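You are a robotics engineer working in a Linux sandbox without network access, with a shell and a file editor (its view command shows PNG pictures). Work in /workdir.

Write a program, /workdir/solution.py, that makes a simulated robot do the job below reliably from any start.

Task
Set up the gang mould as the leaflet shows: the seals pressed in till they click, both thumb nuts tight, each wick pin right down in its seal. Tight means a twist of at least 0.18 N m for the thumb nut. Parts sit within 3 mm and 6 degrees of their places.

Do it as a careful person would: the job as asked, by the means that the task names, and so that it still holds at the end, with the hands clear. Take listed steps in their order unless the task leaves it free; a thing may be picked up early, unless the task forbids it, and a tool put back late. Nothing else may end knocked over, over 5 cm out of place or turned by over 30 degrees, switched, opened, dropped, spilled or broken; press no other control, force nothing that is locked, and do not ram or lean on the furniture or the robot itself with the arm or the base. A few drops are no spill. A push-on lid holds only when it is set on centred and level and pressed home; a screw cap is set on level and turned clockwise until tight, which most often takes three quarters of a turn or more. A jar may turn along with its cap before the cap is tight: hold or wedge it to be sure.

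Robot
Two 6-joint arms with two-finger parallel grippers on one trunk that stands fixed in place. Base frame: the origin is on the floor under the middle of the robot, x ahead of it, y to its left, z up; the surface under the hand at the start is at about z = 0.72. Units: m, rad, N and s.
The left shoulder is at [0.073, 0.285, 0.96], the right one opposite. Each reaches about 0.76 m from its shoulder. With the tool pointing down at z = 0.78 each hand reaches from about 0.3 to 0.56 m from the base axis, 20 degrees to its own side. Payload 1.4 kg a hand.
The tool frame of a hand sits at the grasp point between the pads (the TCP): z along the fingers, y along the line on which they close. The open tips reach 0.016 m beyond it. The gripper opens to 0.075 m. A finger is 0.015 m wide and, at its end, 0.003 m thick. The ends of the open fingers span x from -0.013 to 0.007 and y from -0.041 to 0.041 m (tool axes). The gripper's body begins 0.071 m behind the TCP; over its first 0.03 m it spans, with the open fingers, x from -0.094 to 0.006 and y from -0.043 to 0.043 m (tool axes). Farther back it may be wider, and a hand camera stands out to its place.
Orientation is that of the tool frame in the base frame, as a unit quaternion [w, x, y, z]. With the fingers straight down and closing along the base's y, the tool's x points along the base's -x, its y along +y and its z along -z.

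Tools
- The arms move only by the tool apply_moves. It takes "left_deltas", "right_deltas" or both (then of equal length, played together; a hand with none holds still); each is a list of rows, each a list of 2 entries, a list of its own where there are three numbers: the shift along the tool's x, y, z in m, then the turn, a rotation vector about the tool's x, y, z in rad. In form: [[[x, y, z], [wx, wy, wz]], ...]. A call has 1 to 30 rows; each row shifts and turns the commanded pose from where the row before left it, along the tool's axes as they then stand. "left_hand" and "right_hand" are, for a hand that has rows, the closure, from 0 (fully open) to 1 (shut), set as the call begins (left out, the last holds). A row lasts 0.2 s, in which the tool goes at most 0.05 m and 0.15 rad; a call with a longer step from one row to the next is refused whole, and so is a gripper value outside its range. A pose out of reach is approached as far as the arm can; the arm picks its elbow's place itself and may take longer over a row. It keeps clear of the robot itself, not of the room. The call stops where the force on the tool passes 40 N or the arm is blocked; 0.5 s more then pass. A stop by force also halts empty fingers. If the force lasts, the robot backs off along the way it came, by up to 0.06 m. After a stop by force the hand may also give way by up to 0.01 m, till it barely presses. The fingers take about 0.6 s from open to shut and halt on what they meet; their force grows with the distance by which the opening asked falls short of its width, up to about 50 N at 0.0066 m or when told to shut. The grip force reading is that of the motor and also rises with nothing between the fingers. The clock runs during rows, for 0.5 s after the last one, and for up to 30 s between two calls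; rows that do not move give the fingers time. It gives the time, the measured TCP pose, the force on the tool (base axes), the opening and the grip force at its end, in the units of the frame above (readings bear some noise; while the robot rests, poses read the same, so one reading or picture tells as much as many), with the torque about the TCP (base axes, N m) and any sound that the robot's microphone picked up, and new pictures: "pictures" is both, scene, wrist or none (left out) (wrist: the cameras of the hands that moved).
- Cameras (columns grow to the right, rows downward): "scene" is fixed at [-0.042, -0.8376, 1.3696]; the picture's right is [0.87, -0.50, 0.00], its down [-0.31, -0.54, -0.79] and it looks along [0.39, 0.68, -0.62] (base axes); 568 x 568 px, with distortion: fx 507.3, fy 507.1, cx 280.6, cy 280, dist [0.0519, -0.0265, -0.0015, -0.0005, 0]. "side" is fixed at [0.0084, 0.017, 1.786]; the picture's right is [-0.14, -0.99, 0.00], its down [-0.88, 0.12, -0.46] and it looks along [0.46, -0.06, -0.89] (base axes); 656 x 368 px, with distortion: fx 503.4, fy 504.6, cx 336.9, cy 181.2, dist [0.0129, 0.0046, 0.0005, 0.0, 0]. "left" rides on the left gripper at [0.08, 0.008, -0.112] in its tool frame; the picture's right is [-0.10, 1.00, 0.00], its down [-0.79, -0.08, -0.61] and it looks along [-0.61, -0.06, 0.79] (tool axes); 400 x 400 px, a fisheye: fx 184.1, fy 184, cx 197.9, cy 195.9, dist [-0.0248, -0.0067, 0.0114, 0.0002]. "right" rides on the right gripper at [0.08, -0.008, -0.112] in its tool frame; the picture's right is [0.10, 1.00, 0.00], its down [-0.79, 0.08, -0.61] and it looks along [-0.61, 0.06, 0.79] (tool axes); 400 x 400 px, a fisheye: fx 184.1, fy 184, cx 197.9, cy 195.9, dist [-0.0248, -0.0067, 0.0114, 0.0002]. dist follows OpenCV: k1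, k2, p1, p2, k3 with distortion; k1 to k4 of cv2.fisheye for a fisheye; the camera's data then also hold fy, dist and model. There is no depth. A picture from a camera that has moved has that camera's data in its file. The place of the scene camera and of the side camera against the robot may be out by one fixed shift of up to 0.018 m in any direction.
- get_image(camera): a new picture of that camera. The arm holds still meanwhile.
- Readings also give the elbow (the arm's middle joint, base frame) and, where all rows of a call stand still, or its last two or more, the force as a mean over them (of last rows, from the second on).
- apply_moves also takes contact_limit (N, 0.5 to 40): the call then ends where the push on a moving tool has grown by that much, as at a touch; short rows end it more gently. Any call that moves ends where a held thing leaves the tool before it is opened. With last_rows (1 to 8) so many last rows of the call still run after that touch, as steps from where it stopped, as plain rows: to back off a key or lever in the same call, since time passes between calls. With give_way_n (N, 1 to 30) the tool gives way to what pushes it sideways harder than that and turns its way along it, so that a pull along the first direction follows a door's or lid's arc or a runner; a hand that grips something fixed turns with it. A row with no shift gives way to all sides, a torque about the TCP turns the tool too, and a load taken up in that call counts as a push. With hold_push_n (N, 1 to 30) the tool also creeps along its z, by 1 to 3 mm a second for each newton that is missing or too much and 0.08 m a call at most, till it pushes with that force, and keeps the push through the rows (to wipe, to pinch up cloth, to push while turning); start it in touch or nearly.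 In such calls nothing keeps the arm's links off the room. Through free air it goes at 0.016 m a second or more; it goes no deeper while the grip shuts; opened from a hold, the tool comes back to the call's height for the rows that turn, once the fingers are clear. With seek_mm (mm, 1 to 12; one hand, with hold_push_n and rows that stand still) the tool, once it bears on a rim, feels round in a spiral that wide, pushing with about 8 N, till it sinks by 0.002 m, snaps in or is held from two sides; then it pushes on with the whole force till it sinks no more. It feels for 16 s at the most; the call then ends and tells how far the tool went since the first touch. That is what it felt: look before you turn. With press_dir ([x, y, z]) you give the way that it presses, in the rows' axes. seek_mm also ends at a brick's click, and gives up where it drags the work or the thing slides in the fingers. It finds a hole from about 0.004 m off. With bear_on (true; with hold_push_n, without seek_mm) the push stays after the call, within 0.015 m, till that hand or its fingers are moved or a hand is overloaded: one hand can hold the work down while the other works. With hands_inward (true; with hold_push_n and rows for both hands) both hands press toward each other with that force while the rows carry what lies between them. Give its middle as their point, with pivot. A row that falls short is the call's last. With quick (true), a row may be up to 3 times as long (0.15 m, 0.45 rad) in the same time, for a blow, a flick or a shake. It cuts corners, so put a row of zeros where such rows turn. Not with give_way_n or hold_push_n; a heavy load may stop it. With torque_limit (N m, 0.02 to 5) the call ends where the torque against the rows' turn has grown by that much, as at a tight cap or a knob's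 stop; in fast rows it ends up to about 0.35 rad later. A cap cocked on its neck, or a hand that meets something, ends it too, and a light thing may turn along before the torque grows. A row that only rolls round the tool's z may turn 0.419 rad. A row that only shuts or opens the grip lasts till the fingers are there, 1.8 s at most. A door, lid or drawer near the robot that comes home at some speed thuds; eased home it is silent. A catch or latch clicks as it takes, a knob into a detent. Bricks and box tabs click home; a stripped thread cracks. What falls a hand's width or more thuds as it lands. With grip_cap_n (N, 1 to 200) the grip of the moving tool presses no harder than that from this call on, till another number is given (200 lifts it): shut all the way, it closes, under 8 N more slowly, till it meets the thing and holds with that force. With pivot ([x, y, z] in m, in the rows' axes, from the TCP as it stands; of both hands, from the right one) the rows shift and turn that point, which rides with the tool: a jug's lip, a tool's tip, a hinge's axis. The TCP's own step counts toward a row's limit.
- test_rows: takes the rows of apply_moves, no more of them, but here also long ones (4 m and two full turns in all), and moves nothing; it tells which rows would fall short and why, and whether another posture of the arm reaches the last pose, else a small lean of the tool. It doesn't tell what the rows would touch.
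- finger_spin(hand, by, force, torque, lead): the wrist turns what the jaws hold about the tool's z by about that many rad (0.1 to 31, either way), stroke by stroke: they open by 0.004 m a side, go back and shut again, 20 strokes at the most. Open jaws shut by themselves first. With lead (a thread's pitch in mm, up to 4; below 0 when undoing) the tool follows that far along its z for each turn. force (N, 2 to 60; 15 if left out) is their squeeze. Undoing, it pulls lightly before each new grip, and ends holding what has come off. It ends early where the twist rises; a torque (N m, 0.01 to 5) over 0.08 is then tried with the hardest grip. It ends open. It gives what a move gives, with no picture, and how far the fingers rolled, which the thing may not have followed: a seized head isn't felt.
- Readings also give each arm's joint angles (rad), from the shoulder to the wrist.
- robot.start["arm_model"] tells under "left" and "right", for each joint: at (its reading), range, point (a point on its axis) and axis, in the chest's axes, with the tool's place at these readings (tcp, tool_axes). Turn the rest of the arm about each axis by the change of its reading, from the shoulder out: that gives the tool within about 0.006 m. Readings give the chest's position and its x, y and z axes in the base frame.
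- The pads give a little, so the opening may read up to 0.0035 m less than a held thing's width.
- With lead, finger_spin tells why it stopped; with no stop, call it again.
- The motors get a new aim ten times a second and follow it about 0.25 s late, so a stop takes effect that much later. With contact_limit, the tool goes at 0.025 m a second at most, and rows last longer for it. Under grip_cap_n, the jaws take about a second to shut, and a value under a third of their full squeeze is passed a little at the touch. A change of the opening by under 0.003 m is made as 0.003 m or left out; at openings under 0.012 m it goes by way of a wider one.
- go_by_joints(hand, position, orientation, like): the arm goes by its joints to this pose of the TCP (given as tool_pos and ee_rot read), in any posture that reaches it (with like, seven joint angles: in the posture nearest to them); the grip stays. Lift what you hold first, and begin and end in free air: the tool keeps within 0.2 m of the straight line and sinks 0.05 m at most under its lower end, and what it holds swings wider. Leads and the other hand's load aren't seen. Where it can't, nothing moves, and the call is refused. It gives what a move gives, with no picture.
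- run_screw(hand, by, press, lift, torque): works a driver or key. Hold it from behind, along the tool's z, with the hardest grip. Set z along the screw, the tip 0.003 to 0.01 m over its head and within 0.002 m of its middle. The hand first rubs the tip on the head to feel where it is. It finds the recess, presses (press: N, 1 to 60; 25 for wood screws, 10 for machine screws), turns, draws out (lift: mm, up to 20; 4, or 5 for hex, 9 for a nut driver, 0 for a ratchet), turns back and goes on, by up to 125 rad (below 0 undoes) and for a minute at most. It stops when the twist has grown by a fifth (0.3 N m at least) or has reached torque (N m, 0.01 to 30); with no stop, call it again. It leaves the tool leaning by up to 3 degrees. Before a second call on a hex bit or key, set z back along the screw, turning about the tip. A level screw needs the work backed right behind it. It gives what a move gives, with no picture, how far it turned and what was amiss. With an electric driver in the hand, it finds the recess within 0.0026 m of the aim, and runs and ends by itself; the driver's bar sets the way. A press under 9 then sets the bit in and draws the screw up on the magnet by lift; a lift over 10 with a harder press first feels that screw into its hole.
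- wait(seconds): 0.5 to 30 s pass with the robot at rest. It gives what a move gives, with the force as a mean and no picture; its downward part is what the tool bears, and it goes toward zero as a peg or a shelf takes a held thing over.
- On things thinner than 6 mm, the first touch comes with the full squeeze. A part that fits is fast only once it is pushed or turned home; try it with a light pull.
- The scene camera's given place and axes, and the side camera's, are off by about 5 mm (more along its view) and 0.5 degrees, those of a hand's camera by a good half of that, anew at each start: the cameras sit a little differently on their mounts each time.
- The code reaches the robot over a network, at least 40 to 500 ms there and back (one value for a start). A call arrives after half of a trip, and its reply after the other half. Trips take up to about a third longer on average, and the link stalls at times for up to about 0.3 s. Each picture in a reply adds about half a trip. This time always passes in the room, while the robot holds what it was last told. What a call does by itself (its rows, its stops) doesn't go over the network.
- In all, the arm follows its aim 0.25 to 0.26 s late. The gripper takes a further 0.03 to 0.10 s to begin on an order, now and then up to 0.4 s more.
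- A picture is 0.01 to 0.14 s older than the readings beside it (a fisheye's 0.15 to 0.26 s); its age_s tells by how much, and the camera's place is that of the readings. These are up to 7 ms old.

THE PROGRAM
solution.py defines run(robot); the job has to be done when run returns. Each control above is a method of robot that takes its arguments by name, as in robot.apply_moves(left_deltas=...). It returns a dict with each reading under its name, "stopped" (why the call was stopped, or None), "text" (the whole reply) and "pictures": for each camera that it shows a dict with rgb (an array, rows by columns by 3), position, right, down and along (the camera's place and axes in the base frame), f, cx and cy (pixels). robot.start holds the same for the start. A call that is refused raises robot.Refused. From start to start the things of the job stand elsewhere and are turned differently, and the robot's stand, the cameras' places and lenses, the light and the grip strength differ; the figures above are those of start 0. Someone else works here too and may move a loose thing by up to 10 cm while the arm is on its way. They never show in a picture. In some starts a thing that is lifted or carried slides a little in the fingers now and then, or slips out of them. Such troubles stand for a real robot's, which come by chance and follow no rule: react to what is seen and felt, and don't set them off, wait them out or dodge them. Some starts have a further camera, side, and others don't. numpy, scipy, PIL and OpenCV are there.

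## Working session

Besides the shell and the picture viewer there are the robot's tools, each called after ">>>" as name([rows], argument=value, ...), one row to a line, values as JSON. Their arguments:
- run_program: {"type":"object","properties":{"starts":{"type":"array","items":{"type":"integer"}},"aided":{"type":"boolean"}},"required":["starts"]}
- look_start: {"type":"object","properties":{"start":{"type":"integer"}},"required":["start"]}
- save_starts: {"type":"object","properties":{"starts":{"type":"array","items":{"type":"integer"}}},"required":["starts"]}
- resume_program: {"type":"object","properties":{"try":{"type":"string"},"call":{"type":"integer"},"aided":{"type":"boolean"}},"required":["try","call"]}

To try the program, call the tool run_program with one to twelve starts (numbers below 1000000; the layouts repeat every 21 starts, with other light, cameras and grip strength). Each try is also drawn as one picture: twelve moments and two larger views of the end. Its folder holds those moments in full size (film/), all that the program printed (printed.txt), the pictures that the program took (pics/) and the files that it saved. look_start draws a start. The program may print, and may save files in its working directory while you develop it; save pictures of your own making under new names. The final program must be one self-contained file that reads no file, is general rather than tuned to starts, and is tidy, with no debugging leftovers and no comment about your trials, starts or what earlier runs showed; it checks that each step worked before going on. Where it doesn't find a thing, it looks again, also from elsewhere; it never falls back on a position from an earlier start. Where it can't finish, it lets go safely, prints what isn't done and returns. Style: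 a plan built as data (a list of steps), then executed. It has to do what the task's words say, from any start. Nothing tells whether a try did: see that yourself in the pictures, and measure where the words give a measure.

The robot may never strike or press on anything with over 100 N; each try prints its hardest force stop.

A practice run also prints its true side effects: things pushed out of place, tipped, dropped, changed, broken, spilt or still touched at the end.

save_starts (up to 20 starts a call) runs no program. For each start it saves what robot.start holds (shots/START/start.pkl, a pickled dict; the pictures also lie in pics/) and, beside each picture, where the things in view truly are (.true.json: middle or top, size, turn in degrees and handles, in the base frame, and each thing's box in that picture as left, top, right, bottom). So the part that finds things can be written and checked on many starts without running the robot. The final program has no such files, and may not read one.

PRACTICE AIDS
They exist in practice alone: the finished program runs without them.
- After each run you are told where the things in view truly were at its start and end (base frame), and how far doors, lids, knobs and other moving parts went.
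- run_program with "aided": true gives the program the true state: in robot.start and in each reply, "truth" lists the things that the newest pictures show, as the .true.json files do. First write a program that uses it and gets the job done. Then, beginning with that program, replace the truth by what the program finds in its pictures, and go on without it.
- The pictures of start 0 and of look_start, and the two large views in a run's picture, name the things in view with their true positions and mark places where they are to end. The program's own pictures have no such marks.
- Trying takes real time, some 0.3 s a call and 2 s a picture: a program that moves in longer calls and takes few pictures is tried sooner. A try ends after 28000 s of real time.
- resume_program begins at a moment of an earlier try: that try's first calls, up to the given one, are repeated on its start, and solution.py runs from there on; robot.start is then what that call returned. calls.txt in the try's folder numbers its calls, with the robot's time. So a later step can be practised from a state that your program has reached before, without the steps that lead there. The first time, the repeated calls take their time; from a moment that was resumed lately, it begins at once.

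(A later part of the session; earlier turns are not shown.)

>>> run_program(starts=[182,185,186,187,188,189,193,195,196,197,198,199])

```text
start 182: the program ran to its end; ended at 1371 s after 707 calls; force stops 0; side effects: none; picture: runs/038_start182/film.png
truly, at the start (base frame, m): mould tube middle [0.715, 0.287, 0.772], turned -177.0 degrees; centring cap middle [0.453, -0.224, 0.729], turned -115.0 degrees; wick pin middle [0.609, -0.216, 0.797], turned -90.0 degrees; mould tube middle [0.531, 0.415, 0.772], turned -49.0 degrees; centring cap middle [0.369, -0.256, 0.729], turned -126.0 degrees; wick pin middle [0.609, -0.262, 0.797], turned -90.0 degrees; mould tube middle [0.59, 0.248, 0.772], turned 101.0 degrees; centring cap middle [0.305, 0.005, 0.729], turned -145.0 degrees; wick pin middle [0.61, -0.307, 0.797], turned -90.0 degrees; mould tube middle [0.541, 0.341, 0.772], turned -178.0 degrees; centring cap middle [0.706, -0.286, 0.729], turned 140.0 degrees; wick pin middle [0.611, -0.354, 0.797], turned -90.0 degrees; clamp plate middle [0.39, 0.015, 0.736], turned -90.0 degrees; tip seal middle [0.38, 0.25, 0.729], turned -82.0 degrees; tip seal middle [0.401, 0.416, 0.729], turned 170.0 degrees; tip seal middle [0.464, 0.231, 0.729], turned -62.0 degrees
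truly, at the end (base frame, m): mould tube middle [0.524, 0.096, 0.792], turned 155.0 degrees; centring cap middle [0.524, 0.043, 0.846], turned -68.0 degrees; wick pin middle [0.524, -0.066, 0.808], turned -73.0 degrees; mould tube middle [0.525, -0.013, 0.792], turned -110.0 degrees; centring cap middle [0.524, -0.013, 0.846], turned -110.0 degrees; wick pin middle [0.524, -0.013, 0.808], turned -69.0 degrees; mould tube middle [0.524, 0.042, 0.792], turned 52.0 degrees; centring cap middle [0.525, 0.097, 0.846], turned -115.0 degrees; wick pin middle [0.524, 0.043, 0.808], turned -54.0 degrees; mould tube middle [0.525, -0.066, 0.792], turned 135.0 degrees; centring cap middle [0.524, -0.066, 0.846], turned -144.0 degrees; wick pin middle [0.525, 0.097, 0.808], turned -43.0 degrees; clamp plate middle [0.525, 0.015, 0.82], turned -90.0 degrees; tip seal middle [0.525, 0.042, 0.741], turned -101.0 degrees; tip seal middle [0.525, -0.012, 0.741], turned 122.0 degrees; tip seal middle [0.525, 0.096, 0.741], turned -20.0 degrees
Could not yet press seal 4 in till it clicks: the seal is not where it was.
The mould is set up.

start 185: the program ran to its end; ended at 1660 s after 834 calls; force stops 0; side effects: none; picture: runs/038_start185/film.png
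truly, at the start (base frame, m): mould tube middle [0.538, 0.187, 0.772], turned -33.0 degrees; centring cap middle [0.401, -0.24, 0.729], turned 159.0 degrees; wick pin middle [0.609, -0.266, 0.797], turned -90.0 degrees; mould tube middle [0.464, 0.36, 0.772], turned 112.0 degrees; centring cap middle [0.342, -0.451, 0.729], turned -94.0 degrees; wick pin middle [0.609, -0.312, 0.797], turned -90.0 degrees; mould tube middle [0.663, 0.26, 0.772], turned -6.0 degrees; centring cap middle [0.718, -0.297, 0.729], turned -77.0 degrees; wick pin middle [0.61, -0.357, 0.797], turned -90.0 degrees; mould tube middle [0.546, 0.281, 0.772], turned -4.0 degrees; centring cap middle [0.557, -0.465, 0.729], turned -77.0 degrees; wick pin middle [0.611, -0.404, 0.797], turned -90.0 degrees; clamp plate middle [0.39, -0.035, 0.736], turned -90.0 degrees; tip seal middle [0.327, 0.217, 0.729], turned 119.0 degrees; tip seal middle [0.337, 0.322, 0.729], turned -108.0 degrees; tip seal middle [0.425, 0.184, 0.729], turned -92.0 degrees
truly, at the end (base frame, m): mould tube middle [0.524, -0.116, 0.792], turned -35.0 degrees; centring cap middle [0.525, 0.047, 0.846], turned 173.0 degrees; wick pin middle [0.525, -0.009, 0.808], turned -60.0 degrees; mould tube middle [0.525, -0.009, 0.792], turned 53.0 degrees; centring cap middle [0.525, -0.009, 0.846], turned 6.0 degrees; wick pin middle [0.525, 0.047, 0.808], turned -51.0 degrees; mould tube middle [0.525, 0.046, 0.792], turned -67.0 degrees; centring cap middle [0.523, -0.116, 0.846], turned -5.0 degrees; wick pin middle [0.525, -0.061, 0.808], turned -51.0 degrees; mould tube middle [0.525, -0.062, 0.792], turned -25.0 degrees; centring cap middle [0.525, -0.061, 0.846], turned 5.0 degrees; wick pin middle [0.524, -0.116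, 0.808], turned -60.0 degrees; clamp plate middle [0.524, -0.035, 0.82], turned -90.0 degrees; tip seal middle [0.525, -0.116, 0.741], turned -2.0 degrees; tip seal middle [0.525, 0.046, 0.741], turned 152.0 degrees; tip seal middle [0.525, -0.062, 0.741], turned -75.0 degrees
Could not yet press seal 1 in till it clicks: the fingers missed the seal.
Could not yet press seal 1 in till it clicks: the left hand cannot reach.
Could not yet press seal 3 in till it clicks: the fingers missed the seal.
The mould is set up.

start 186: the program ran to its end; ended at 1620 s after 733 calls; force stops 0; side effects: none; picture: runs/038_start186/film.png
truly, at the start (base frame, m): mould tube middle [0.518, 0.136, 0.772], turned -96.0 degrees; centring cap middle [0.29, -0.345, 0.729], turned -64.0 degrees; wick pin middle [0.559, -0.316, 0.797], turned -90.0 degrees; mould tube middle [0.502, 0.264, 0.772], turned -109.0 degrees; centring cap middle [0.473, -0.474, 0.729], turned 54.0 degrees; wick pin middle [0.559, -0.362, 0.797], turned -90.0 degrees; mould tube middle [0.467, 0.346, 0.772], turned 3.0 degrees; centring cap middle [0.658, -0.426, 0.729], turned 15.0 degrees; wick pin middle [0.56, -0.407, 0.797], turned -90.0 degrees; mould tube middle [0.676, 0.211, 0.772], turned 68.0 degrees; centring cap middle [0.284, -0.485, 0.729], turned 56.0 degrees; wick pin middle [0.561, -0.454, 0.797], turned -90.0 degrees; clamp plate middle [0.34, -0.085, 0.736], turned -90.0 degrees; tip seal middle [0.295, 0.133, 0.729], turned -106.0 degrees; tip seal middle [0.399, 0.275, 0.729], turned 102.0 degrees; tip seal middle [0.41, 0.135, 0.729], turned -90.0 degrees
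truly, at the end (base frame, m): mould tube middle [0.474, -0.166, 0.792], turned -126.0 degrees; centring cap middle [0.474, -0.113, 0.846], turned 64.0 degrees; wick pin middle [0.474, -0.004, 0.808], turned -58.0 degrees; mould tube middle [0.474, -0.058, 0.792], turned -159.0 degrees; centring cap middle [0.473, -0.058, 0.846], turned 171.0 degrees; wick pin middle [0.473, -0.058, 0.808], turned -48.0 degrees; mould tube middle [0.475, -0.112, 0.792], turned -57.0 degrees; centring cap middle [0.474, -0.166, 0.846], turned 106.0 degrees; wick pin middle [0.474, -0.113, 0.808], turned -63.0 degrees; mould tube middle [0.474, -0.004, 0.792], turned 18.0 degrees; centring cap middle [0.474, -0.004, 0.846], turned 159.0 degrees; wick pin middle [0.474, -0.166, 0.808], turned -48.0 degrees; clamp plate middle [0.474, -0.085, 0.82], turned -90.0 degrees; tip seal middle [0.475, -0.166, 0.741], turned -57.0 degrees; tip seal middle [0.475, -0.058, 0.741], turned 82.0 degrees; tip seal middle [0.475, -0.004, 0.741], turned -122.0 degrees
Could not yet screw thumb nut 2 tight: the right arm stopped: stopped in row 5 (right hand): the held thing left the tool; the commanded pose is now the measured one.
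The mould is set up.

start 187: the program ran to its end; ended at 1298 s after 614 calls; force stops 0; side effects: none; picture: runs/038_start187/film.png
truly, at the start (base frame, m): mould tube middle [0.297, 0.158, 0.772], turned 76.0 degrees; centring cap middle [0.646, -0.4, 0.729], turned 166.0 degrees; wick pin middle [0.559, -0.366, 0.797], turned -90.0 degrees; mould tube middle [0.509, 0.103, 0.772], turned -60.0 degrees; centring cap middle [0.26, -0.309, 0.729], turned 61.0 degrees; wick pin middle [0.559, -0.412, 0.797], turned -90.0 degrees; mould tube middle [0.617, 0.15, 0.772], turned 51.0 degrees; centring cap middle [0.474, -0.487, 0.729], turned 137.0 degrees; wick pin middle [0.56, -0.457, 0.797], turned -90.0 degrees; mould tube middle [0.444, 0.26, 0.772], turned 129.0 degrees; centring cap middle [0.301, -0.557, 0.729], turned 24.0 degrees; wick pin middle [0.561, -0.504, 0.797], turned -90.0 degrees; clamp plate middle [0.34, -0.135, 0.736], turned -90.0 degrees; tip seal middle [0.267, 0.045, 0.729], turned -85.0 degrees; tip seal middle [0.354, 0.259, 0.729], turned 106.0 degrees; tip seal middle [0.381, 0.09, 0.729], turned -109.0 degrees
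truly, at the end (base frame, m): mould tube middle [0.475, -0.217, 0.792], turned 25.0 degrees; centring cap middle [0.474, -0.217, 0.846], turned -101.0 degrees; wick pin middle [0.474, -0.054, 0.808], turned -52.0 degrees; mould tube middle [0.474, -0.162, 0.792], turned -41.0 degrees; centring cap middle [0.474, -0.161, 0.846], turned 98.0 degrees; wick pin middle [0.474, -0.108, 0.808], turned -53.0 degrees; mould tube middle [0.474, -0.054, 0.792], turned 20.0 degrees; centring cap middle [0.474, -0.107, 0.846], turned -63.0 degrees; wick pin middle [0.474, -0.162, 0.808], turned -53.0 degrees; mould tube middle [0.475, -0.108, 0.792], turned 87.0 degrees; centring cap middle [0.473, -0.054, 0.846], turned 108.0 degrees; wick pin middle [0.474, -0.217, 0.808], turned -53.0 degrees; clamp plate middle [0.475, -0.136, 0.82], turned -90.0 degrees; tip seal middle [0.475, -0.162, 0.741], turned -136.0 degrees; tip seal middle [0.475, -0.108, 0.741], turned 125.0 degrees; tip seal middle [0.475, -0.216, 0.741], turned -107.0 degrees
The mould is set up.

start 188: the program ran to its end; ended at 1570 s after 637 calls; force stops 0; side effects: none; picture: runs/038_start188/film.png
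truly, at the start (base frame, m): mould tube middle [0.24, -0.085, 0.772], turned 70.0 degrees; centring cap middle [0.31, -0.465, 0.729], turned 177.0 degrees; wick pin middle [0.559, -0.366, 0.797], turned -90.0 degrees; mould tube middle [0.402, 0.295, 0.772], turned -47.0 degrees; centring cap middle [0.391, -0.507, 0.729], turned -120.0 degrees; wick pin middle [0.559, -0.412, 0.797], turned -90.0 degrees; mould tube middle [0.494, 0.078, 0.772], turned 58.0 degrees; centring cap middle [0.325, -0.347, 0.729], turned -16.0 degrees; wick pin middle [0.56, -0.457, 0.797], turned -90.0 degrees; mould tube middle [0.463, 0.156, 0.772], turned 92.0 degrees; centring cap middle [0.504, -0.568, 0.729], turned 93.0 degrees; wick pin middle [0.561, -0.504, 0.797], turned -90.0 degrees; clamp plate middle [0.34, -0.135, 0.736], turned -90.0 degrees; tip seal middle [0.325, 0.107, 0.729], turned 0.0 degrees; tip seal middle [0.33, 0.277, 0.729], turned -114.0 degrees; tip seal middle [0.397, 0.094, 0.729], turned -78.0 degrees
truly, at the end (base frame, m): mould tube middle [0.474, -0.216, 0.792], turned 66.0 degrees; centring cap middle [0.473, -0.108, 0.846], turned -53.0 degrees; wick pin middle [0.474, -0.054, 0.808], turned -52.0 degrees; mould tube middle [0.475, -0.054, 0.792], turned -97.0 degrees; centring cap middle [0.474, -0.054, 0.846], turned -48.0 degrees; wick pin middle [0.473, -0.108, 0.808], turned -52.0 degrees; mould tube middle [0.474, -0.162, 0.792], turned 69.0 degrees; centring cap middle [0.475, -0.161, 0.846], turned -26.0 degrees; wick pin middle [0.475, -0.161, 0.808], turned -51.0 degrees; mould tube middle [0.474, -0.108, 0.792], turned 62.0 degrees; centring cap middle [0.475, -0.216, 0.846], turned 95.0 degrees; wick pin middle [0.475,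 -0.216, 0.808], turned -52.0 degrees; clamp plate middle [0.474, -0.135, 0.82], turned -90.0 degrees; tip seal middle [0.475, -0.216, 0.741], turned 34.0 degrees; tip seal middle [0.475, -0.054, 0.741], turned -113.0 degrees; tip seal middle [0.475, -0.162, 0.741], turned -118.0 degrees
The mould is set up.

start 189: the program ran to its end; ended at 1369 s after 674 calls; force stops 0; side effects: none; picture: runs/038_start189/film.png
truly, at the start (base frame, m): mould tube middle [0.263, -0.019, 0.772], turned -95.0 degrees; centring cap middle [0.556, -0.224, 0.729], turned -9.0 degrees; wick pin middle [0.559, -0.316, 0.797], turned -90.0 degrees; mould tube middle [0.464, 0.217, 0.772], turned 19.0 degrees; centring cap middle [0.341, -0.332, 0.729], turned 80.0 degrees; wick pin middle [0.559, -0.362, 0.797], turned -90.0 degrees; mould tube middle [0.627, 0.21, 0.772], turned 52.0 degrees; centring cap middle [0.418, -0.318, 0.729], turned -104.0 degrees; wick pin middle [0.56, -0.407, 0.797], turned -90.0 degrees; mould tube middle [0.516, 0.334, 0.772], turned 174.0 degrees; centring cap middle [0.355, -0.55, 0.729], turned 24.0 degrees; wick pin middle [0.561, -0.454, 0.797], turned -90.0 degrees; clamp plate middle [0.34, -0.085, 0.736], turned -90.0 degrees; tip seal middle [0.292, 0.127, 0.729], turned -106.0 degrees; tip seal middle [0.298, 0.261, 0.729], turned -115.0 degrees; tip seal middle [0.376, 0.136, 0.729], turned -97.0 degrees
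truly, at the end (base frame, m): mould tube middle [0.474, -0.166, 0.792], turned -125.0 degrees; centring cap middle [0.474, -0.166, 0.846], turned -109.0 degrees; wick pin middle [0.474, -0.166, 0.808], turned -52.0 degrees; mould tube middle [0.474, -0.112, 0.792], turned -21.0 degrees; centring cap middle [0.473, -0.059, 0.846], turned 173.0 degrees; wick pin middle [0.474, -0.112, 0.808], turned -52.0 degrees; mould tube middle [0.474, -0.004, 0.792], turned 1.0 degrees; centring cap middle [0.474, -0.112, 0.846], turned -4.0 degrees; wick pin middle [0.473, -0.058, 0.808], turned -42.0 degrees; mould tube middle [0.474, -0.058, 0.792], turned 113.0 degrees; centring cap middle [0.474, -0.004, 0.846], turned 109.0 degrees; wick pin middle [0.474, -0.004, 0.808], turned -32.0 degrees; clamp plate middle [0.474, -0.086, 0.82], turned -90.0 degrees; tip seal middle [0.475, -0.166, 0.741], turned -106.0 degrees; tip seal middle [0.475, -0.058, 0.741], turned -94.0 degrees; tip seal middle [0.475, -0.112, 0.741], turned -126.0 degrees
Could not yet screw thumb nut 2 tight: the nut is not where it was.
The mould is set up.

start 193: the program ran to its end; ended at 1374 s after 696 calls; force stops 0; side effects: none; picture: runs/038_start193/film.png
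truly, at the start (base frame, m): mould tube middle [0.516, 0.188, 0.772], turned -53.0 degrees; centring cap middle [0.369, -0.335, 0.729], turned -173.0 degrees; wick pin middle [0.609, -0.266, 0.797], turned -90.0 degrees; mould tube middle [0.532, 0.356, 0.772], turned -93.0 degrees; centring cap middle [0.332, -0.263, 0.729], turned 112.0 degrees; wick pin middle [0.609, -0.312, 0.797], turned -90.0 degrees; mould tube middle [0.607, 0.281, 0.772], turned 161.0 degrees; centring cap middle [0.394, -0.408, 0.729], turned 91.0 degrees; wick pin middle [0.61, -0.357, 0.797], turned -90.0 degrees; mould tube middle [0.524, 0.269, 0.772], turned 43.0 degrees; centring cap middle [0.708, -0.3, 0.729], turned -41.0 degrees; wick pin middle [0.611, -0.404, 0.797], turned -90.0 degrees; clamp plate middle [0.39, -0.035, 0.736], turned -90.0 degrees; tip seal middle [0.341, 0.218, 0.729], turned -58.0 degrees; tip seal middle [0.397, 0.346, 0.729], turned 10.0 degrees; tip seal middle [0.407, 0.174, 0.729], turned 91.0 degrees
truly, at the end (base frame, m): mould tube middle [0.525, -0.116, 0.792], turned -84.0 degrees; centring cap middle [0.524, -0.009, 0.846], turned -94.0 degrees; wick pin middle [0.524, 0.045, 0.808], turned -51.0 degrees; mould tube middle [0.524, -0.008, 0.792], turned -163.0 degrees; centring cap middle [0.524, -0.063, 0.846], turned 125.0 degrees; wick pin middle [0.524, -0.009, 0.808], turned -61.0 degrees; mould tube middle [0.524, 0.045, 0.792], turned 110.0 degrees; centring cap middle [0.523, 0.045, 0.846], turned 170.0 degrees; wick pin middle [0.524, -0.063, 0.808], turned -51.0 degrees; mould tube middle [0.525, -0.062, 0.792], turned 13.0 degrees; centring cap middle [0.524, -0.117, 0.846], turned 37.0 degrees; wick pin middle [0.524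, -0.117, 0.808], turned -59.0 degrees; clamp plate middle [0.525, -0.035, 0.82], turned -90.0 degrees; tip seal middle [0.525, 0.046, 0.741], turned 178.0 degrees; tip seal middle [0.525, -0.008, 0.741], turned 8.0 degrees; tip seal middle [0.525, -0.116, 0.741], turned -18.0 degrees
Could not yet press seal 3 in till it clicks: the seal is not where it was.
The mould is set up.

start 195: the program ran to its end; ended at 1642 s after 817 calls; force stops 0; side effects: none; picture: runs/038_start195/film.png
truly, at the start (base frame, m): mould tube middle [0.525, 0.241, 0.772], turned 93.0 degrees; centring cap middle [0.329, -0.359, 0.729], turned -65.0 degrees; wick pin middle [0.559, -0.216, 0.797], turned -90.0 degrees; mould tube middle [0.524, 0.321, 0.772], turned -110.0 degrees; centring cap middle [0.318, -0.236, 0.729], turned 54.0 degrees; wick pin middle [0.559, -0.262, 0.797], turned -90.0 degrees; mould tube middle [0.259, 0.102, 0.772], turned -44.0 degrees; centring cap middle [0.734, -0.274, 0.729], turned 19.0 degrees; wick pin middle [0.56, -0.307, 0.797], turned -90.0 degrees; mould tube middle [0.298, 0.386, 0.772], turned -60.0 degrees; centring cap middle [0.272, -0.042, 0.729], turned 3.0 degrees; wick pin middle [0.561, -0.354, 0.797], turned -90.0 degrees; clamp plate middle [0.34, 0.015, 0.736], turned -90.0 degrees; tip seal middle [0.295, 0.245, 0.729], turned -111.0 degrees; tip seal middle [0.38, 0.368, 0.729], turned -90.0 degrees; tip seal middle [0.369, 0.241, 0.729], turned 173.0 degrees
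truly, at the end (base frame, m): mould tube middle [0.475, 0.095, 0.792], turned 15.0 degrees; centring cap middle [0.474, -0.013, 0.846], turned 37.0 degrees; wick pin middle [0.474, 0.042, 0.808], turned -61.0 degrees; mould tube middle [0.474, -0.012, 0.792], turned -178.0 degrees; centring cap middle [0.474, 0.042, 0.846], turned 48.0 degrees; wick pin middle [0.474, -0.013, 0.808], turned -81.0 degrees; mould tube middle [0.474, -0.066, 0.792], turned -43.0 degrees; centring cap middle [0.475, -0.067, 0.846], turned 104.0 degrees; wick pin middle [0.475, -0.067, 0.808], turned -82.0 degrees; mould tube middle [0.474, 0.042, 0.792], turned -148.0 degrees; centring cap middle [0.476, 0.096, 0.846], turned 38.0 degrees; wick pin middle [0.475, 0.096, 0.808], turned -89.0 degrees; clamp plate middle [0.475, 0.014, 0.82], turned -90.0 degrees; tip seal middle [0.475, -0.012, 0.741], turned -77.0 degrees; tip seal middle [0.475, 0.042, 0.741], turned -148.0 degrees; tip seal middle [0.475, 0.096, 0.741], turned -135.0 degrees
Could not yet press seal 2 in till it clicks: the seal is not where it was.
Could not yet push wick pin 1 down into its seal: the pin is not where it was.
The mould is set up.

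start 196: the program ran to its end; ended at 1339 s after 650 calls; force stops 0; side effects: none; picture: runs/038_start196/film.png
truly, at the start (base frame, m): mould tube middle [0.338, 0.165, 0.772], turned -9.0 degrees; centring cap middle [0.693, -0.425, 0.729], turned -2.0 degrees; wick pin middle [0.559, -0.366, 0.797], turned -90.0 degrees; mould tube middle [0.515, 0.102, 0.772], turned 178.0 degrees; centring cap middle [0.29, -0.46, 0.729], turned -66.0 degrees; wick pin middle [0.559, -0.412, 0.797], turned -90.0 degrees; mould tube middle [0.512, 0.204, 0.772], turned 42.0 degrees; centring cap middle [0.403, -0.398, 0.729], turned 177.0 degrees; wick pin middle [0.56, -0.457, 0.797], turned -90.0 degrees; mould tube middle [0.734, 0.166, 0.772], turned 91.0 degrees; centring cap middle [0.441, -0.541, 0.729], turned 177.0 degrees; wick pin middle [0.561, -0.504, 0.797], turned -90.0 degrees; clamp plate middle [0.34, -0.135, 0.736], turned -90.0 degrees; tip seal middle [0.295, 0.098, 0.729], turned -22.0 degrees; tip seal middle [0.399, 0.318, 0.729], turned -179.0 degrees; tip seal middle [0.416, 0.117, 0.729], turned -78.0 degrees
truly, at the end (base frame, m): mould tube middle [0.475, -0.216, 0.792], turned -61.0 degrees; centring cap middle [0.475, -0.216, 0.846], turned 96.0 degrees; wick pin middle [0.474, -0.055, 0.808], turned -51.0 degrees; mould tube middle [0.475, -0.162, 0.792], turned -165.0 degrees; centring cap middle [0.473, -0.109, 0.846], turned 59.0 degrees; wick pin middle [0.474, -0.109, 0.808], turned -61.0 degrees; mould tube middle [0.474, -0.108, 0.792], turned -1.0 degrees; centring cap middle [0.474, -0.055, 0.846], turned -135.0 degrees; wick pin middle [0.475, -0.162, 0.808], turned -51.0 degrees; mould tube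 middle [0.474, -0.055, 0.792], turned 75.0 degrees; centring cap middle [0.475, -0.162, 0.846], turned -75.0 degrees; wick pin middle [0.474, -0.216, 0.808], turned -61.0 degrees; clamp plate middle [0.475, -0.136, 0.82], turned -90.0 degrees; tip seal middle [0.475, -0.216, 0.741], turned 66.0 degrees; tip seal middle [0.475, -0.108, 0.741], turned 138.0 degrees; tip seal middle [0.475, -0.162, 0.741], turned -118.0 degrees
The mould is set up.

start 197: the program ran to its end; ended at 1314 s after 665 calls; force stops 0; side effects: none; picture: runs/038_start197/film.png
truly, at the start (base frame, m): mould tube middle [0.254, 0.34, 0.772], turned 81.0 degrees; centring cap middle [0.424, -0.366, 0.729], turned -134.0 degrees; wick pin middle [0.559, -0.166, 0.797], turned -90.0 degrees; mould tube middle [0.64, 0.406, 0.772], turned -3.0 degrees; centring cap middle [0.432, -0.232, 0.729], turned -52.0 degrees; wick pin middle [0.559, -0.212, 0.797], turned -90.0 degrees; mould tube middle [0.505, 0.311, 0.772], turned -58.0 degrees; centring cap middle [0.339, -0.35, 0.729], turned -3.0 degrees; wick pin middle [0.56, -0.257, 0.797], turned -90.0 degrees; mould tube middle [0.327, 0.442, 0.772], turned -97.0 degrees; centring cap middle [0.324, -0.197, 0.729], turned 9.0 degrees; wick pin middle [0.561, -0.304, 0.797], turned -90.0 degrees; clamp plate middle [0.34, 0.065, 0.736], turned -90.0 degrees; tip seal middle [0.415, 0.295, 0.729], turned -69.0 degrees; tip seal middle [0.337, 0.328, 0.729], turned -62.0 degrees; tip seal middle [0.401, 0.224, 0.729], turned 2.0 degrees
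truly, at the end (base frame, m): mould tube middle [0.475, 0.092, 0.792], turned 21.0 degrees; centring cap middle [0.475, 0.037, 0.846], turned -73.0 degrees; wick pin middle [0.474, -0.015, 0.808], turned -72.0 degrees; mould tube middle [0.475, 0.146, 0.792], turned -64.0 degrees; centring cap middle [0.476, 0.092, 0.846], turned -10.0 degrees; wick pin middle [0.474, 0.037, 0.808], turned -61.0 degrees; mould tube middle [0.474, -0.016, 0.792], turned -99.0 degrees; centring cap middle [0.474, -0.015, 0.846], turned 87.0 degrees; wick pin middle [0.476, 0.092, 0.808], turned -53.0 degrees; mould tube middle [0.475, 0.038, 0.792], turned 123.0 degrees; centring cap middle [0.475, 0.146, 0.846], turned 41.0 degrees; wick pin middle [0.475, 0.146, 0.808], turned -43.0 degrees; clamp plate middle [0.475, 0.065, 0.82], turned -90.0 degrees; tip seal middle [0.475, 0.092, 0.741], turned 166.0 degrees; tip seal middle [0.475, -0.016, 0.741], turned 48.0 degrees; tip seal middle [0.475, 0.146, 0.741], turned -127.0 degrees
Could not yet press seal 1 in till it clicks: the seal is not where it was.
The mould is set up.

start 198: the program ran to its end; ended at 1380 s after 632 calls; force stops 0; side effects: none; picture: runs/038_start198/film.png
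truly, at the start (base frame, m): mould tube middle [0.404, 0.394, 0.772], turned 115.0 degrees; centring cap middle [0.636, -0.354, 0.729], turned 35.0 degrees; wick pin middle [0.559, -0.266, 0.797], turned -90.0 degrees; mould tube middle [0.335, 0.217, 0.772], turned -16.0 degrees; centring cap middle [0.486, -0.396, 0.729], turned -82.0 degrees; wick pin middle [0.559, -0.312, 0.797], turned -90.0 degrees; mould tube middle [0.5, 0.3, 0.772], turned -168.0 degrees; centring cap middle [0.263, -0.065, 0.729], turned -88.0 degrees; wick pin middle [0.56, -0.357, 0.797], turned -90.0 degrees; mould tube middle [0.689, 0.257, 0.772], turned 151.0 degrees; centring cap middle [0.402, -0.477, 0.729], turned 43.0 degrees; wick pin middle [0.561, -0.404, 0.797], turned -90.0 degrees; clamp plate middle [0.34, -0.035, 0.736], turned -90.0 degrees; tip seal middle [0.266, 0.09, 0.729], turned -69.0 degrees; tip seal middle [0.306, 0.341, 0.729], turned 119.0 degrees; tip seal middle [0.468, 0.211, 0.729], turned -86.0 degrees
truly, at the end (base frame, m): mould tube middle [0.475, -0.062, 0.792], turned 55.0 degrees; centring cap middle [0.476, -0.115, 0.846], turned 119.0 degrees; wick pin middle [0.474, -0.008, 0.808], turned -68.0 degrees; mould tube middle [0.475, -0.115, 0.792], turned -55.0 degrees; centring cap middle [0.476, -0.062, 0.846], turned 70.0 degrees; wick pin middle [0.474, 0.045, 0.808], turned -52.0 degrees; mould tube middle [0.474, -0.008, 0.792], turned 135.0 degrees; centring cap middle [0.474, 0.045, 0.846], turned -56.0 degrees; wick pin middle [0.475, -0.062, 0.808], turned -51.0 degrees; mould tube middle [0.475, 0.046, 0.792], turned 94.0 degrees; centring cap middle [0.474, -0.008, 0.846], turned 119.0 degrees; wick pin middle [0.475, -0.115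, 0.808], turned -61.0 degrees; clamp plate middle [0.475, -0.035, 0.82], turned -90.0 degrees; tip seal middle [0.475, -0.116, 0.741], turned -87.0 degrees; tip seal middle [0.475, -0.062, 0.741], turned 21.0 degrees; tip seal middle [0.475, -0.008, 0.741], turned -93.0 degrees
The mould is set up.

start 199: the program ran to its end; ended at 1379 s after 699 calls; force stops 0; side effects: none; picture: runs/038_start199/film.png
truly, at the start (base frame, m): mould tube middle [0.354, -0.032, 0.772], turned 93.0 degrees; centring cap middle [0.465, -0.401, 0.729], turned 177.0 degrees; wick pin middle [0.659, -0.316, 0.797], turned -90.0 degrees; mould tube middle [0.529, 0.338, 0.772], turned 36.0 degrees; centring cap middle [0.354, -0.102, 0.729], turned -27.0 degrees; wick pin middle [0.659, -0.362, 0.797], turned -90.0 degrees; mould tube middle [0.647, 0.321, 0.772], turned -2.0 degrees; centring cap middle [0.466, -0.313, 0.729], turned 128.0 degrees; wick pin middle [0.66, -0.407, 0.797], turned -90.0 degrees; mould tube middle [0.637, 0.155, 0.772], turned -143.0 degrees; centring cap middle [0.446, -0.518, 0.729], turned -41.0 degrees; wick pin middle [0.661, -0.454, 0.797], turned -90.0 degrees; clamp plate middle [0.44, -0.085, 0.736], turned -90.0 degrees; tip seal middle [0.406, 0.118, 0.729], turned -67.0 degrees; tip seal middle [0.386, 0.276, 0.729], turned -130.0 degrees; tip seal middle [0.507, 0.154, 0.729], turned -84.0 degrees
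truly, at the end (base frame, m): mould tube middle [0.575, -0.166, 0.792], turned 63.0 degrees; centring cap middle [0.574, -0.058, 0.846], turned -107.0 degrees; wick pin middle [0.575, -0.004, 0.808], turned -62.0 degrees; mould tube middle [0.575, -0.112, 0.792], turned -14.0 degrees; centring cap middle [0.576, -0.166, 0.846], turned -28.0 degrees; wick pin middle [0.574, -0.058, 0.808], turned -50.0 degrees; mould tube middle [0.574, -0.058, 0.792], turned -41.0 degrees; centring cap middle [0.575, -0.113, 0.846], turned 178.0 degrees; wick pin middle [0.574, -0.113, 0.808], turned -61.0 degrees; mould tube middle [0.575, -0.004, 0.792], turned -173.0 degrees; centring cap middle [0.575, -0.005, 0.846], turned 18.0 degrees; wick pin middle [0.576, -0.166, 0.808], turned -60.0 degrees; clamp plate middle [0.574, -0.085, 0.82], turned -90.0 degrees; tip seal middle [0.575, -0.166, 0.741], turned -45.0 degrees; tip seal middle [0.575, -0.004, 0.741], turned -93.0 degrees; tip seal middle [0.575, -0.112, 0.741], turned -84.0 degrees
The mould is set up.
```

```bash
cd /workdir; for d in runs/038_*; do echo $d grew $(grep -c "torque grew" $d/notes.txt) snaps $(grep -c "heard: snap" $d/notes.txt) thud $(grep -c "thud" $d/notes.txt) $(grep "^real" $d/notes.txt); grep "seen nut" $d/notes.txt | cut -c1-110; done; grep -h "heard" runs/038_*/notes.txt | sed 's/.*heard/heard/' | sort | uniq -c
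```

```text
runs/038_start182 grew 4 snaps 4 thud 0 real 2091 sim 1371.4 calls 707 cpu 105
  seen nut 66 [0.67, 0.6] [0.5, -0.0, 6.8, 0.3, 8.0, 0.0]
  seen nut 66 [0.44, 0.52] [-0.3, 0.2, 0.7, 13.2, 7.3, 0.0]
  seen nut 70 [0.67, 0.63] [0.0, 0.2, 7.3, -0.6, 12.5, -0.0]
  seen nut 66 [0.64, 0.5] [-0.1, -0.3, 0.6, 6.7, -2.5, 0.0]
runs/038_start185 grew 4 snaps 4 thud 0 real 2458 sim 1660.3 calls 834 cpu 153
  seen nut 71 [0.59, 0.62] [-0.8, -0.2, 7.3, -5.3, 12.1, -0.0]
  seen nut 67 [0.42, 0.57] [0.5, -0.2, 0.2, 4.1, -6.5, -0.0]
  seen nut 78 [0.78, 0.59] [0.1, 1.0, 7.1, 0.7, -2.3, 0.0]
  seen nut 67 [0.61, 0.52] [-0.9, 0.3, 0.7, 6.7, -8.0, 0.0]
runs/038_start186 grew 4 snaps 4 thud 0 real 2401 sim 1620.1 calls 733 cpu 180
  seen nut 66 [0.73, 0.55] [0.6, 0.4, 6.8, 2.4, -2.6, -0.0]
  seen nut 66 [0.7, 0.45] [0.6, -0.7, 1.0, 27.3, -0.4, 0.0]
  seen nut 66 [0.58, 0.64] [0.5, 0.2, 7.2, -7.6, -1.9, -0.0]
  seen nut 66 [0.62, 0.56] [-0.5, -0.4, 0.9, -3.1, 1.6, 0.0]
runs/038_start187 grew 4 snaps 4 thud 0 real 2088 sim 1297.8 calls 614 cpu 81
  seen nut 67 [0.75, 0.53] [0.6, 0.6, 6.3, 9.9, 3.1, -0.0]
  seen nut 66 [0.65, 0.48] [-0.1, 0.4, 0.5, 3.3, -4.5, -0.0]
  seen nut 71 [0.75, 0.54] [-0.7, -0.9, 8.4, -6.9, -0.6, 0.0]
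  seen nut 67 [0.66, 0.46] [-0.7, -0.2, 0.8, 5.1, 3.3, 0.0]
runs/038_start188 grew 4 snaps 4 thud 0 real 2332 sim 1569.3 calls 637 cpu 81
  seen nut 67 [0.69, 0.54] [1.3, 0.5, 6.4, -8.5, -3.1, -0.0]
  seen nut 66 [0.7, 0.44] [0.6, -0.1, 0.4, 21.3, 4.4, -0.0]
  seen nut 66 [0.74, 0.48] [0.4, 0.2, 9.0, -10.2, -0.3, -0.0]
  seen nut 67 [0.64, 0.49] [-0.8, -0.2, 0.8, 9.7, -2.2, 0.0]
runs/038_start189 grew 4 snaps 4 thud 0 real 2079 sim 1368.8 calls 674 cpu 90
  seen nut 66 [0.76, 0.47] [0.4, 0.4, 7.1, 11.4, 0.5, 0.0]
  seen nut 66 [0.74, 0.42] [0.4, -0.5, 0.9, 17.2, 2.5, -0.0]
  seen nut 73 [0.77, 0.5] [-0.2, -0.8, 7.6, -2.8, -2.7, -0.0]
  seen nut 66 [0.77, 0.39] [-0.1, -0.6, 0.5, 8.7, 3.2, 0.0]
runs/038_start193 grew 4 snaps 4 thud 0 real 2110 sim 1374.4 calls 696 cpu 96
  seen nut 67 [0.67, 0.6] [-0.2, 0.5, 7.2, 7.1, -1.9, 0.0]
  seen nut 67 [0.52, 0.54] [-0.7, 0.6, -0.1, 3.2, -6.7, -0.0]
  seen nut 77 [0.79, 0.51] [0.3, 0.0, 7.3, 0.7, -4.1, -0.0]
  seen nut 66 [0.64, 0.42] [-0.6, -0.5, 0.8, -4.9, 8.6, -0.0]
runs/038_start195 grew 4 snaps 4 thud 1 real 2554 sim 1641.9 calls 817 cpu 132
  seen nut 66 [0.65, 0.59] [0.5, 1.0, 6.9, 8.5, 6.9, 0.0]
  seen nut 66 [0.58, 0.54] [0.1, -0.1, 0.2, 14.1, -4.7, -0.0]
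  seen nut 76 [0.76, 0.49] [-1.5, 0.2, 8.0, -1.0, -4.7, -0.0]
  seen nut 66 [0.8, 0.43] [-0.6, 0.5, 0.4, -11.9, -8.2, -0.0]
runs/038_start196 grew 4 snaps 4 thud 0 real 2219 sim 1338.8 calls 650 cpu 92
  seen nut 66 [0.71, 0.46] [0.6, 0.4, 5.7, 5.3, -7.0, -0.0]
  seen nut 66 [0.73, 0.4] [-0.5, -0.6, 0.8, 18.0, -2.2, -0.0]
  seen nut 73 [0.74, 0.47] [-0.3, -0.6, 7.7, -1.7, 0.1, -0.0]
  seen nut 67 [0.66, 0.41] [0.4, -1.3, 0.9, 6.4, 3.1, 0.0]
runs/038_start197 grew 4 snaps 4 thud 0 real 2029 sim 1313.5 calls 665 cpu 94
  seen nut 67 [0.57, 0.6] [0.2, 1.0, 7.1, 10.0, -4.2, 0.0]
  seen nut 67 [0.42, 0.56] [0.6, -0.2, 0.8, 0.6, 6.3, 0.0]
  seen nut 67 [0.73, 0.61] [0.5, -0.5, 5.4, -14.6, -22.2, 0.0]
  seen nut 66 [0.79, 0.5] [-0.7, -0.3, 0.3, 12.0, -15.6, -0.0]
runs/038_start198 grew 4 snaps 4 thud 0 real 2108 sim 1379.5 calls 632 cpu 85
  seen nut 67 [0.63, 0.6] [0.9, 0.8, 6.0, -1.9, -12.7, -0.0]
  seen nut 67 [0.58, 0.55] [0.1, -0.8, -0.5, 3.0, -10.6, -0.0]
  seen nut 75 [0.72, 0.52] [-0.7, -0.6, 7.6, -7.1, 4.4, -0.0]
  seen nut 67 [0.7, 0.44] [-0.3, -0.3, 0.1, -1.7, -5.0, -0.0]
runs/038_start199 grew 4 snaps 4 thud 0 real 2257 sim 1378.7 calls 699 cpu 78
  seen nut 70 [0.7, 0.55] [-0.7, 0.1, 7.9, -3.7, 3.7, -0.0]
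  seen nut 67 [0.45, 0.52] [-0.1, -0.6, 0.5, 5.4, -3.2, 0.0]
  seen nut 75 [0.76, 0.46] [0.9, 0.5, 7.0, -2.2, -2.4, 0.0]
  seen nut 67 [0.64, 0.41] [-0.1, 0.1, -0.0, 2.4, -0.6, -0.0]
     48 heard: snap
      1 heard: thud
```

```bash
cd /workdir && grep -v "   look\|   over\|   press\|   at " runs/038_start185/notes.txt | sed -n '20,120p' | cut -c1-200
```

```text
  lying cap [334.0, -450.0, 720.0] [0.75, 0.81, 0.32]
  found nut [461.4, -325.9, 720.0] 613 0.73 [0.0, -0.0]
  found nut [492.4, -251.4, 720.0] 815 0.8 [0.0, -0.0]
  found nut [546.4, -482.2, 720.0] 192 0.4 [0.0, -0.0]
  found nut [335.1, -466.4, 720.0] 170 0.46 [0.0, 0.0]
== ck 36 t 53.9 survey
== ck 36 t 53.9 bring_out
inspect 42 seal [329.9, 308.0] [330.0, 310.0] [[1.36, 0.36], [0.92, 179.88], [0.7, 113.03], [0.59, 90.06]] 1.36
move seal left [1.65, 40.0, 0.0, -50.11] [426.6, 265.6, 720.0] True
   locate seal 61 0.84 [4.9, -1.7, -1.5]
   locate seal 61 0.84 [-2.8, -0.2, 1.5]
   settle 0 [-0.1, 0.4, -1.5]
   gripped 0.0 8.2
TROUBLE 48 press seal 1 in till it clicks the fingers missed the seal
  found tube [530.2, 174.3, 720.0] 1966 0.64 [0.0, -0.0]
  found tube [537.5, 267.5, 720.0] 1829 0.63 [0.0, 0.0]
  found tube [455.4, 346.8, 720.0] 1573 0.66 [0.0, 0.0]
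  found tube [654.2, 246.1, 720.0] 1729 0.58 [0.0, -0.0]
  found tube [485.0, -444.2, 720.0] 1080 0.18 [0.0, 0.0]
  found tube [656.2, -367.3, 720.0] 1180 0.2 [0.0, -0.0]
  found seal [417.2, 171.8, 720.0] 832 0.56 [0.0, -0.0]
  found seal [318.9, 205.3, 720.0] 559 0.48 [0.0, -0.0]
  found seal [411.6, 266.3, 720.0] 810 0.52 [0.0, 0.0]
  found seal [329.4, 309.9, 720.0] 456 0.44 [0.0, 0.0]
  lying seal [320.0, 204.0, 720.0] [1.46, 0.98, 0.03]
  lying seal [330.0, 308.0, 720.0] [1.43, 0.94, 179.8]
  lying seal [406.0, 252.0, 720.0] [1.01, 0.88, 112.94]
  lying seal [404.0, 164.0, 720.0] [0.97, 0.88, 89.86]
  found cap [549.0, -478.6, 720.0] 399 0.67 [0.0, -0.0]
  found cap [334.0, -465.0, 720.0] 302 0.59 [0.0, 0.0]
  found cap [393.1, -253.6, 720.0] 585 0.54 [0.0, 0.0]
  found cap [710.4, -310.0, 720.0] 525 0.51 [0.0, -0.0]
  found nut [461.3, -325.5, 720.0] 784 0.75 [0.0, -0.0]
  found nut [492.3, -251.5, 720.0] 805 0.79 [0.0, -0.0]
  found nut [548.3, -477.1, 720.0] 214 0.42 [0.0, 0.0]
  found nut [334.1, -466.0, 720.0] 171 0.49 [0.0, 0.0]
inspect 92 seal [316.9, 203.5] [318.0, 204.0] [[1.33, 0.34], [0.85, 179.75], [0.7, 113.18], [0.63, 89.99]] 1.33
inspect 98 seal [328.2, 309.9] [328.0, 310.0] [[1.41, 0.14], [0.89, 179.82], [0.7, 113.38], [0.66, 89.9]] 1.41
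move seal left [1.65, 35.0, -40.0, -60.11] [417.2, 171.8, 720.0] True
   locate seal 62 0.79 [2.6, -3.9, -1.4]
   locate seal 61 0.84 [-0.6, 0.8, 0.9]
   settle 0 [-0.4, 0.7, -0.7]
   gripped 35.6 4.1
   settle 1 [-1.1, -0.1, -0.5]
   gripped 28.9 6.9
   hold 48 0.88 [0.3, 0.0, 0.3, 0.8, -25.6, -0.4] 27.8 tip [-0.8, 0.0, 16.5]
   hold 48 0.88 [-0.2, -0.1, 0.1, 0.3, 1.2, -0.2] 27.8 tip [-0.7, -0.0, 16.9]
   settle 1 [-0.0, -0.9, -0.6]
   gripped 29.9 3.1
   hold 46 0.78 [1.0, 0.3, -3.4, 0.3, -99.5, -0.2] 29.4 tip [-0.9, 0.0, 16.9]
TROUBLE 139 press seal 1 in till it clicks the left hand cannot reach
   hold 46 0.72 [-0.5, -0.2, 0.9, -0.2, 0.3, 0.1] 29.4 tip [1.5, -0.2, 14.4]
   let go 20.0 [15.9, 15.9, 15.9, 15.9, 15.9, 15.9]
inspect 155 seal [413.7, 167.4] [412.0, 170.0] [[1.31, 0.12], [0.82, 179.98], [0.59, 112.47], [0.59, 113.12]] 1.31
move seal right [1.69, 35.0, 60.0, -60.11] [319.7, 205.4, 719.9] True
   locate seal 62 0.79 [-1.0, 1.6, 1.2]
   locate seal 61 0.87 [-0.3, -0.8, 0.5]
   settle 0 [0.8, -0.5, 1.3]
   gripped 29.6 5.3
   hold 43 0.81 [-0.4, 0.2, 0.6, -0.5, -11.5, 0.3] 28.3 tip [0.1, 0.0, 13.9]
   hold 43 0.86 [-0.4, 0.1, 0.7, -0.4, -6.0, 0.2] 28.3 tip [-0.6, -0.2, 14.1]
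   ! 176 heard: snap
   let go 20.0 [4.9, 4.4, 4.0, 3.8, 3.6, 3.6]
  seen seal 62 [0.66, 0.96] [0.9, -1.5, 0.4, -0.3, 3.2, 0.0]
== ck 180 t 364.7 press_seal
move seal left [1.03, 30.0, -40.0, -30.11] [412.7, 170.9, 719.6] True
   locate seal 61 0.84 [2.5, -3.4, -1.4]
   locate seal 62 0.82 [-1.3, 1.2, 1.6]
   settle 1 [0.3, -1.0, -0.4]
   gripped 34.3 6.3
   settle 2 [-0.5, 0.4, -0.4]
   gripped 29.1 3.9
   hold 45 0.84 [1.3, -0.3, -0.7, 0.4, -17.5, -0.2] 28.1 tip [-1.2, 0.0, 15.6]
   hold 45 0.87 [-0.1, -0.0, -0.1, -0.1, 3.4, 0.0] 29.4 tip [0.3, 0.3, 15.7]
   ! 207 heard: snap
   let go 20.0 [7.2, 7.2, 7.2, 7.2, 7.3, 7.3]
  seen seal 61 [0.56, 0.99] [1.7, -1.1, -0.2, 7.7, 1.0, 0.0]
== ck 211 t 418.2 press_seal
move seal left [0.73, 20.0, 40.0, -30.11] [330.9, 309.9, 719.7] True
   locate seal 62 0.87 [1.0, 1.0, -0.9]
   locate seal 61 0.79 [-0.6, -0.4, 1.0]
   settle 2 [-0.6, -1.0, -0.7]
   gripped 0.0 0.9
TROUBLE 219 press seal 3 in till it clicks the fingers missed the seal
  found tube [537.8, 268.2, 720.0] 1698 0.63 [0.0, 0.0]
  found tube [530.3, 174.5, 720.0] 2114 0.6 [0.0, -0.0]
  found tube [654.9, 247.0, 720.0] 1817 0.61 [0.0, -0.0]
  found tube [455.8, 348.0, 720.0] 1277 0.67 [0.0, -0.0]
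  found tube [312.7, -435.3, 720.0] 786 0.27 [0.0, -0.0]
  found tube [654.9, -315.0, 720.0] 1404 0.24 [0.0, 0.0]
  found seal [411.4, 266.2, 720.0] 713 0.51 [0.0, -0.0]
  found seal [315.9, 299.9, 720.0] 620 0.5 [0.0, 0.0]
  found seal [520.1, -72.7, 720.0] 243 0.08 [0.0, -0.0]
  found seal [519.8, -133.0, 720.0] 199 0.08 [0.0, -0.0]
  found cap [549.5, -477.0, 720.0] 366 0.54 [0.0, 0.0]
  found cap [393.5, -251.2, 720.0] 559 0.59 [0.0, 0.0]
  found cap [335.3, -463.6, 720.0] 373 0.49 [0.0, 0.0]
  found cap [710.1, -308.5, 720.0] 526 0.45 [0.0, -0.0]
  lying cap [704.0, -308.0, 720.0] [1.0, 1.1, 0.33]
  lying cap [536.0, -470.0, 720.0] [0.88, 0.89, 90.28]
  lying cap [320.0, -464.0, 720.0] [0.73, 0.83, 0.44]
```

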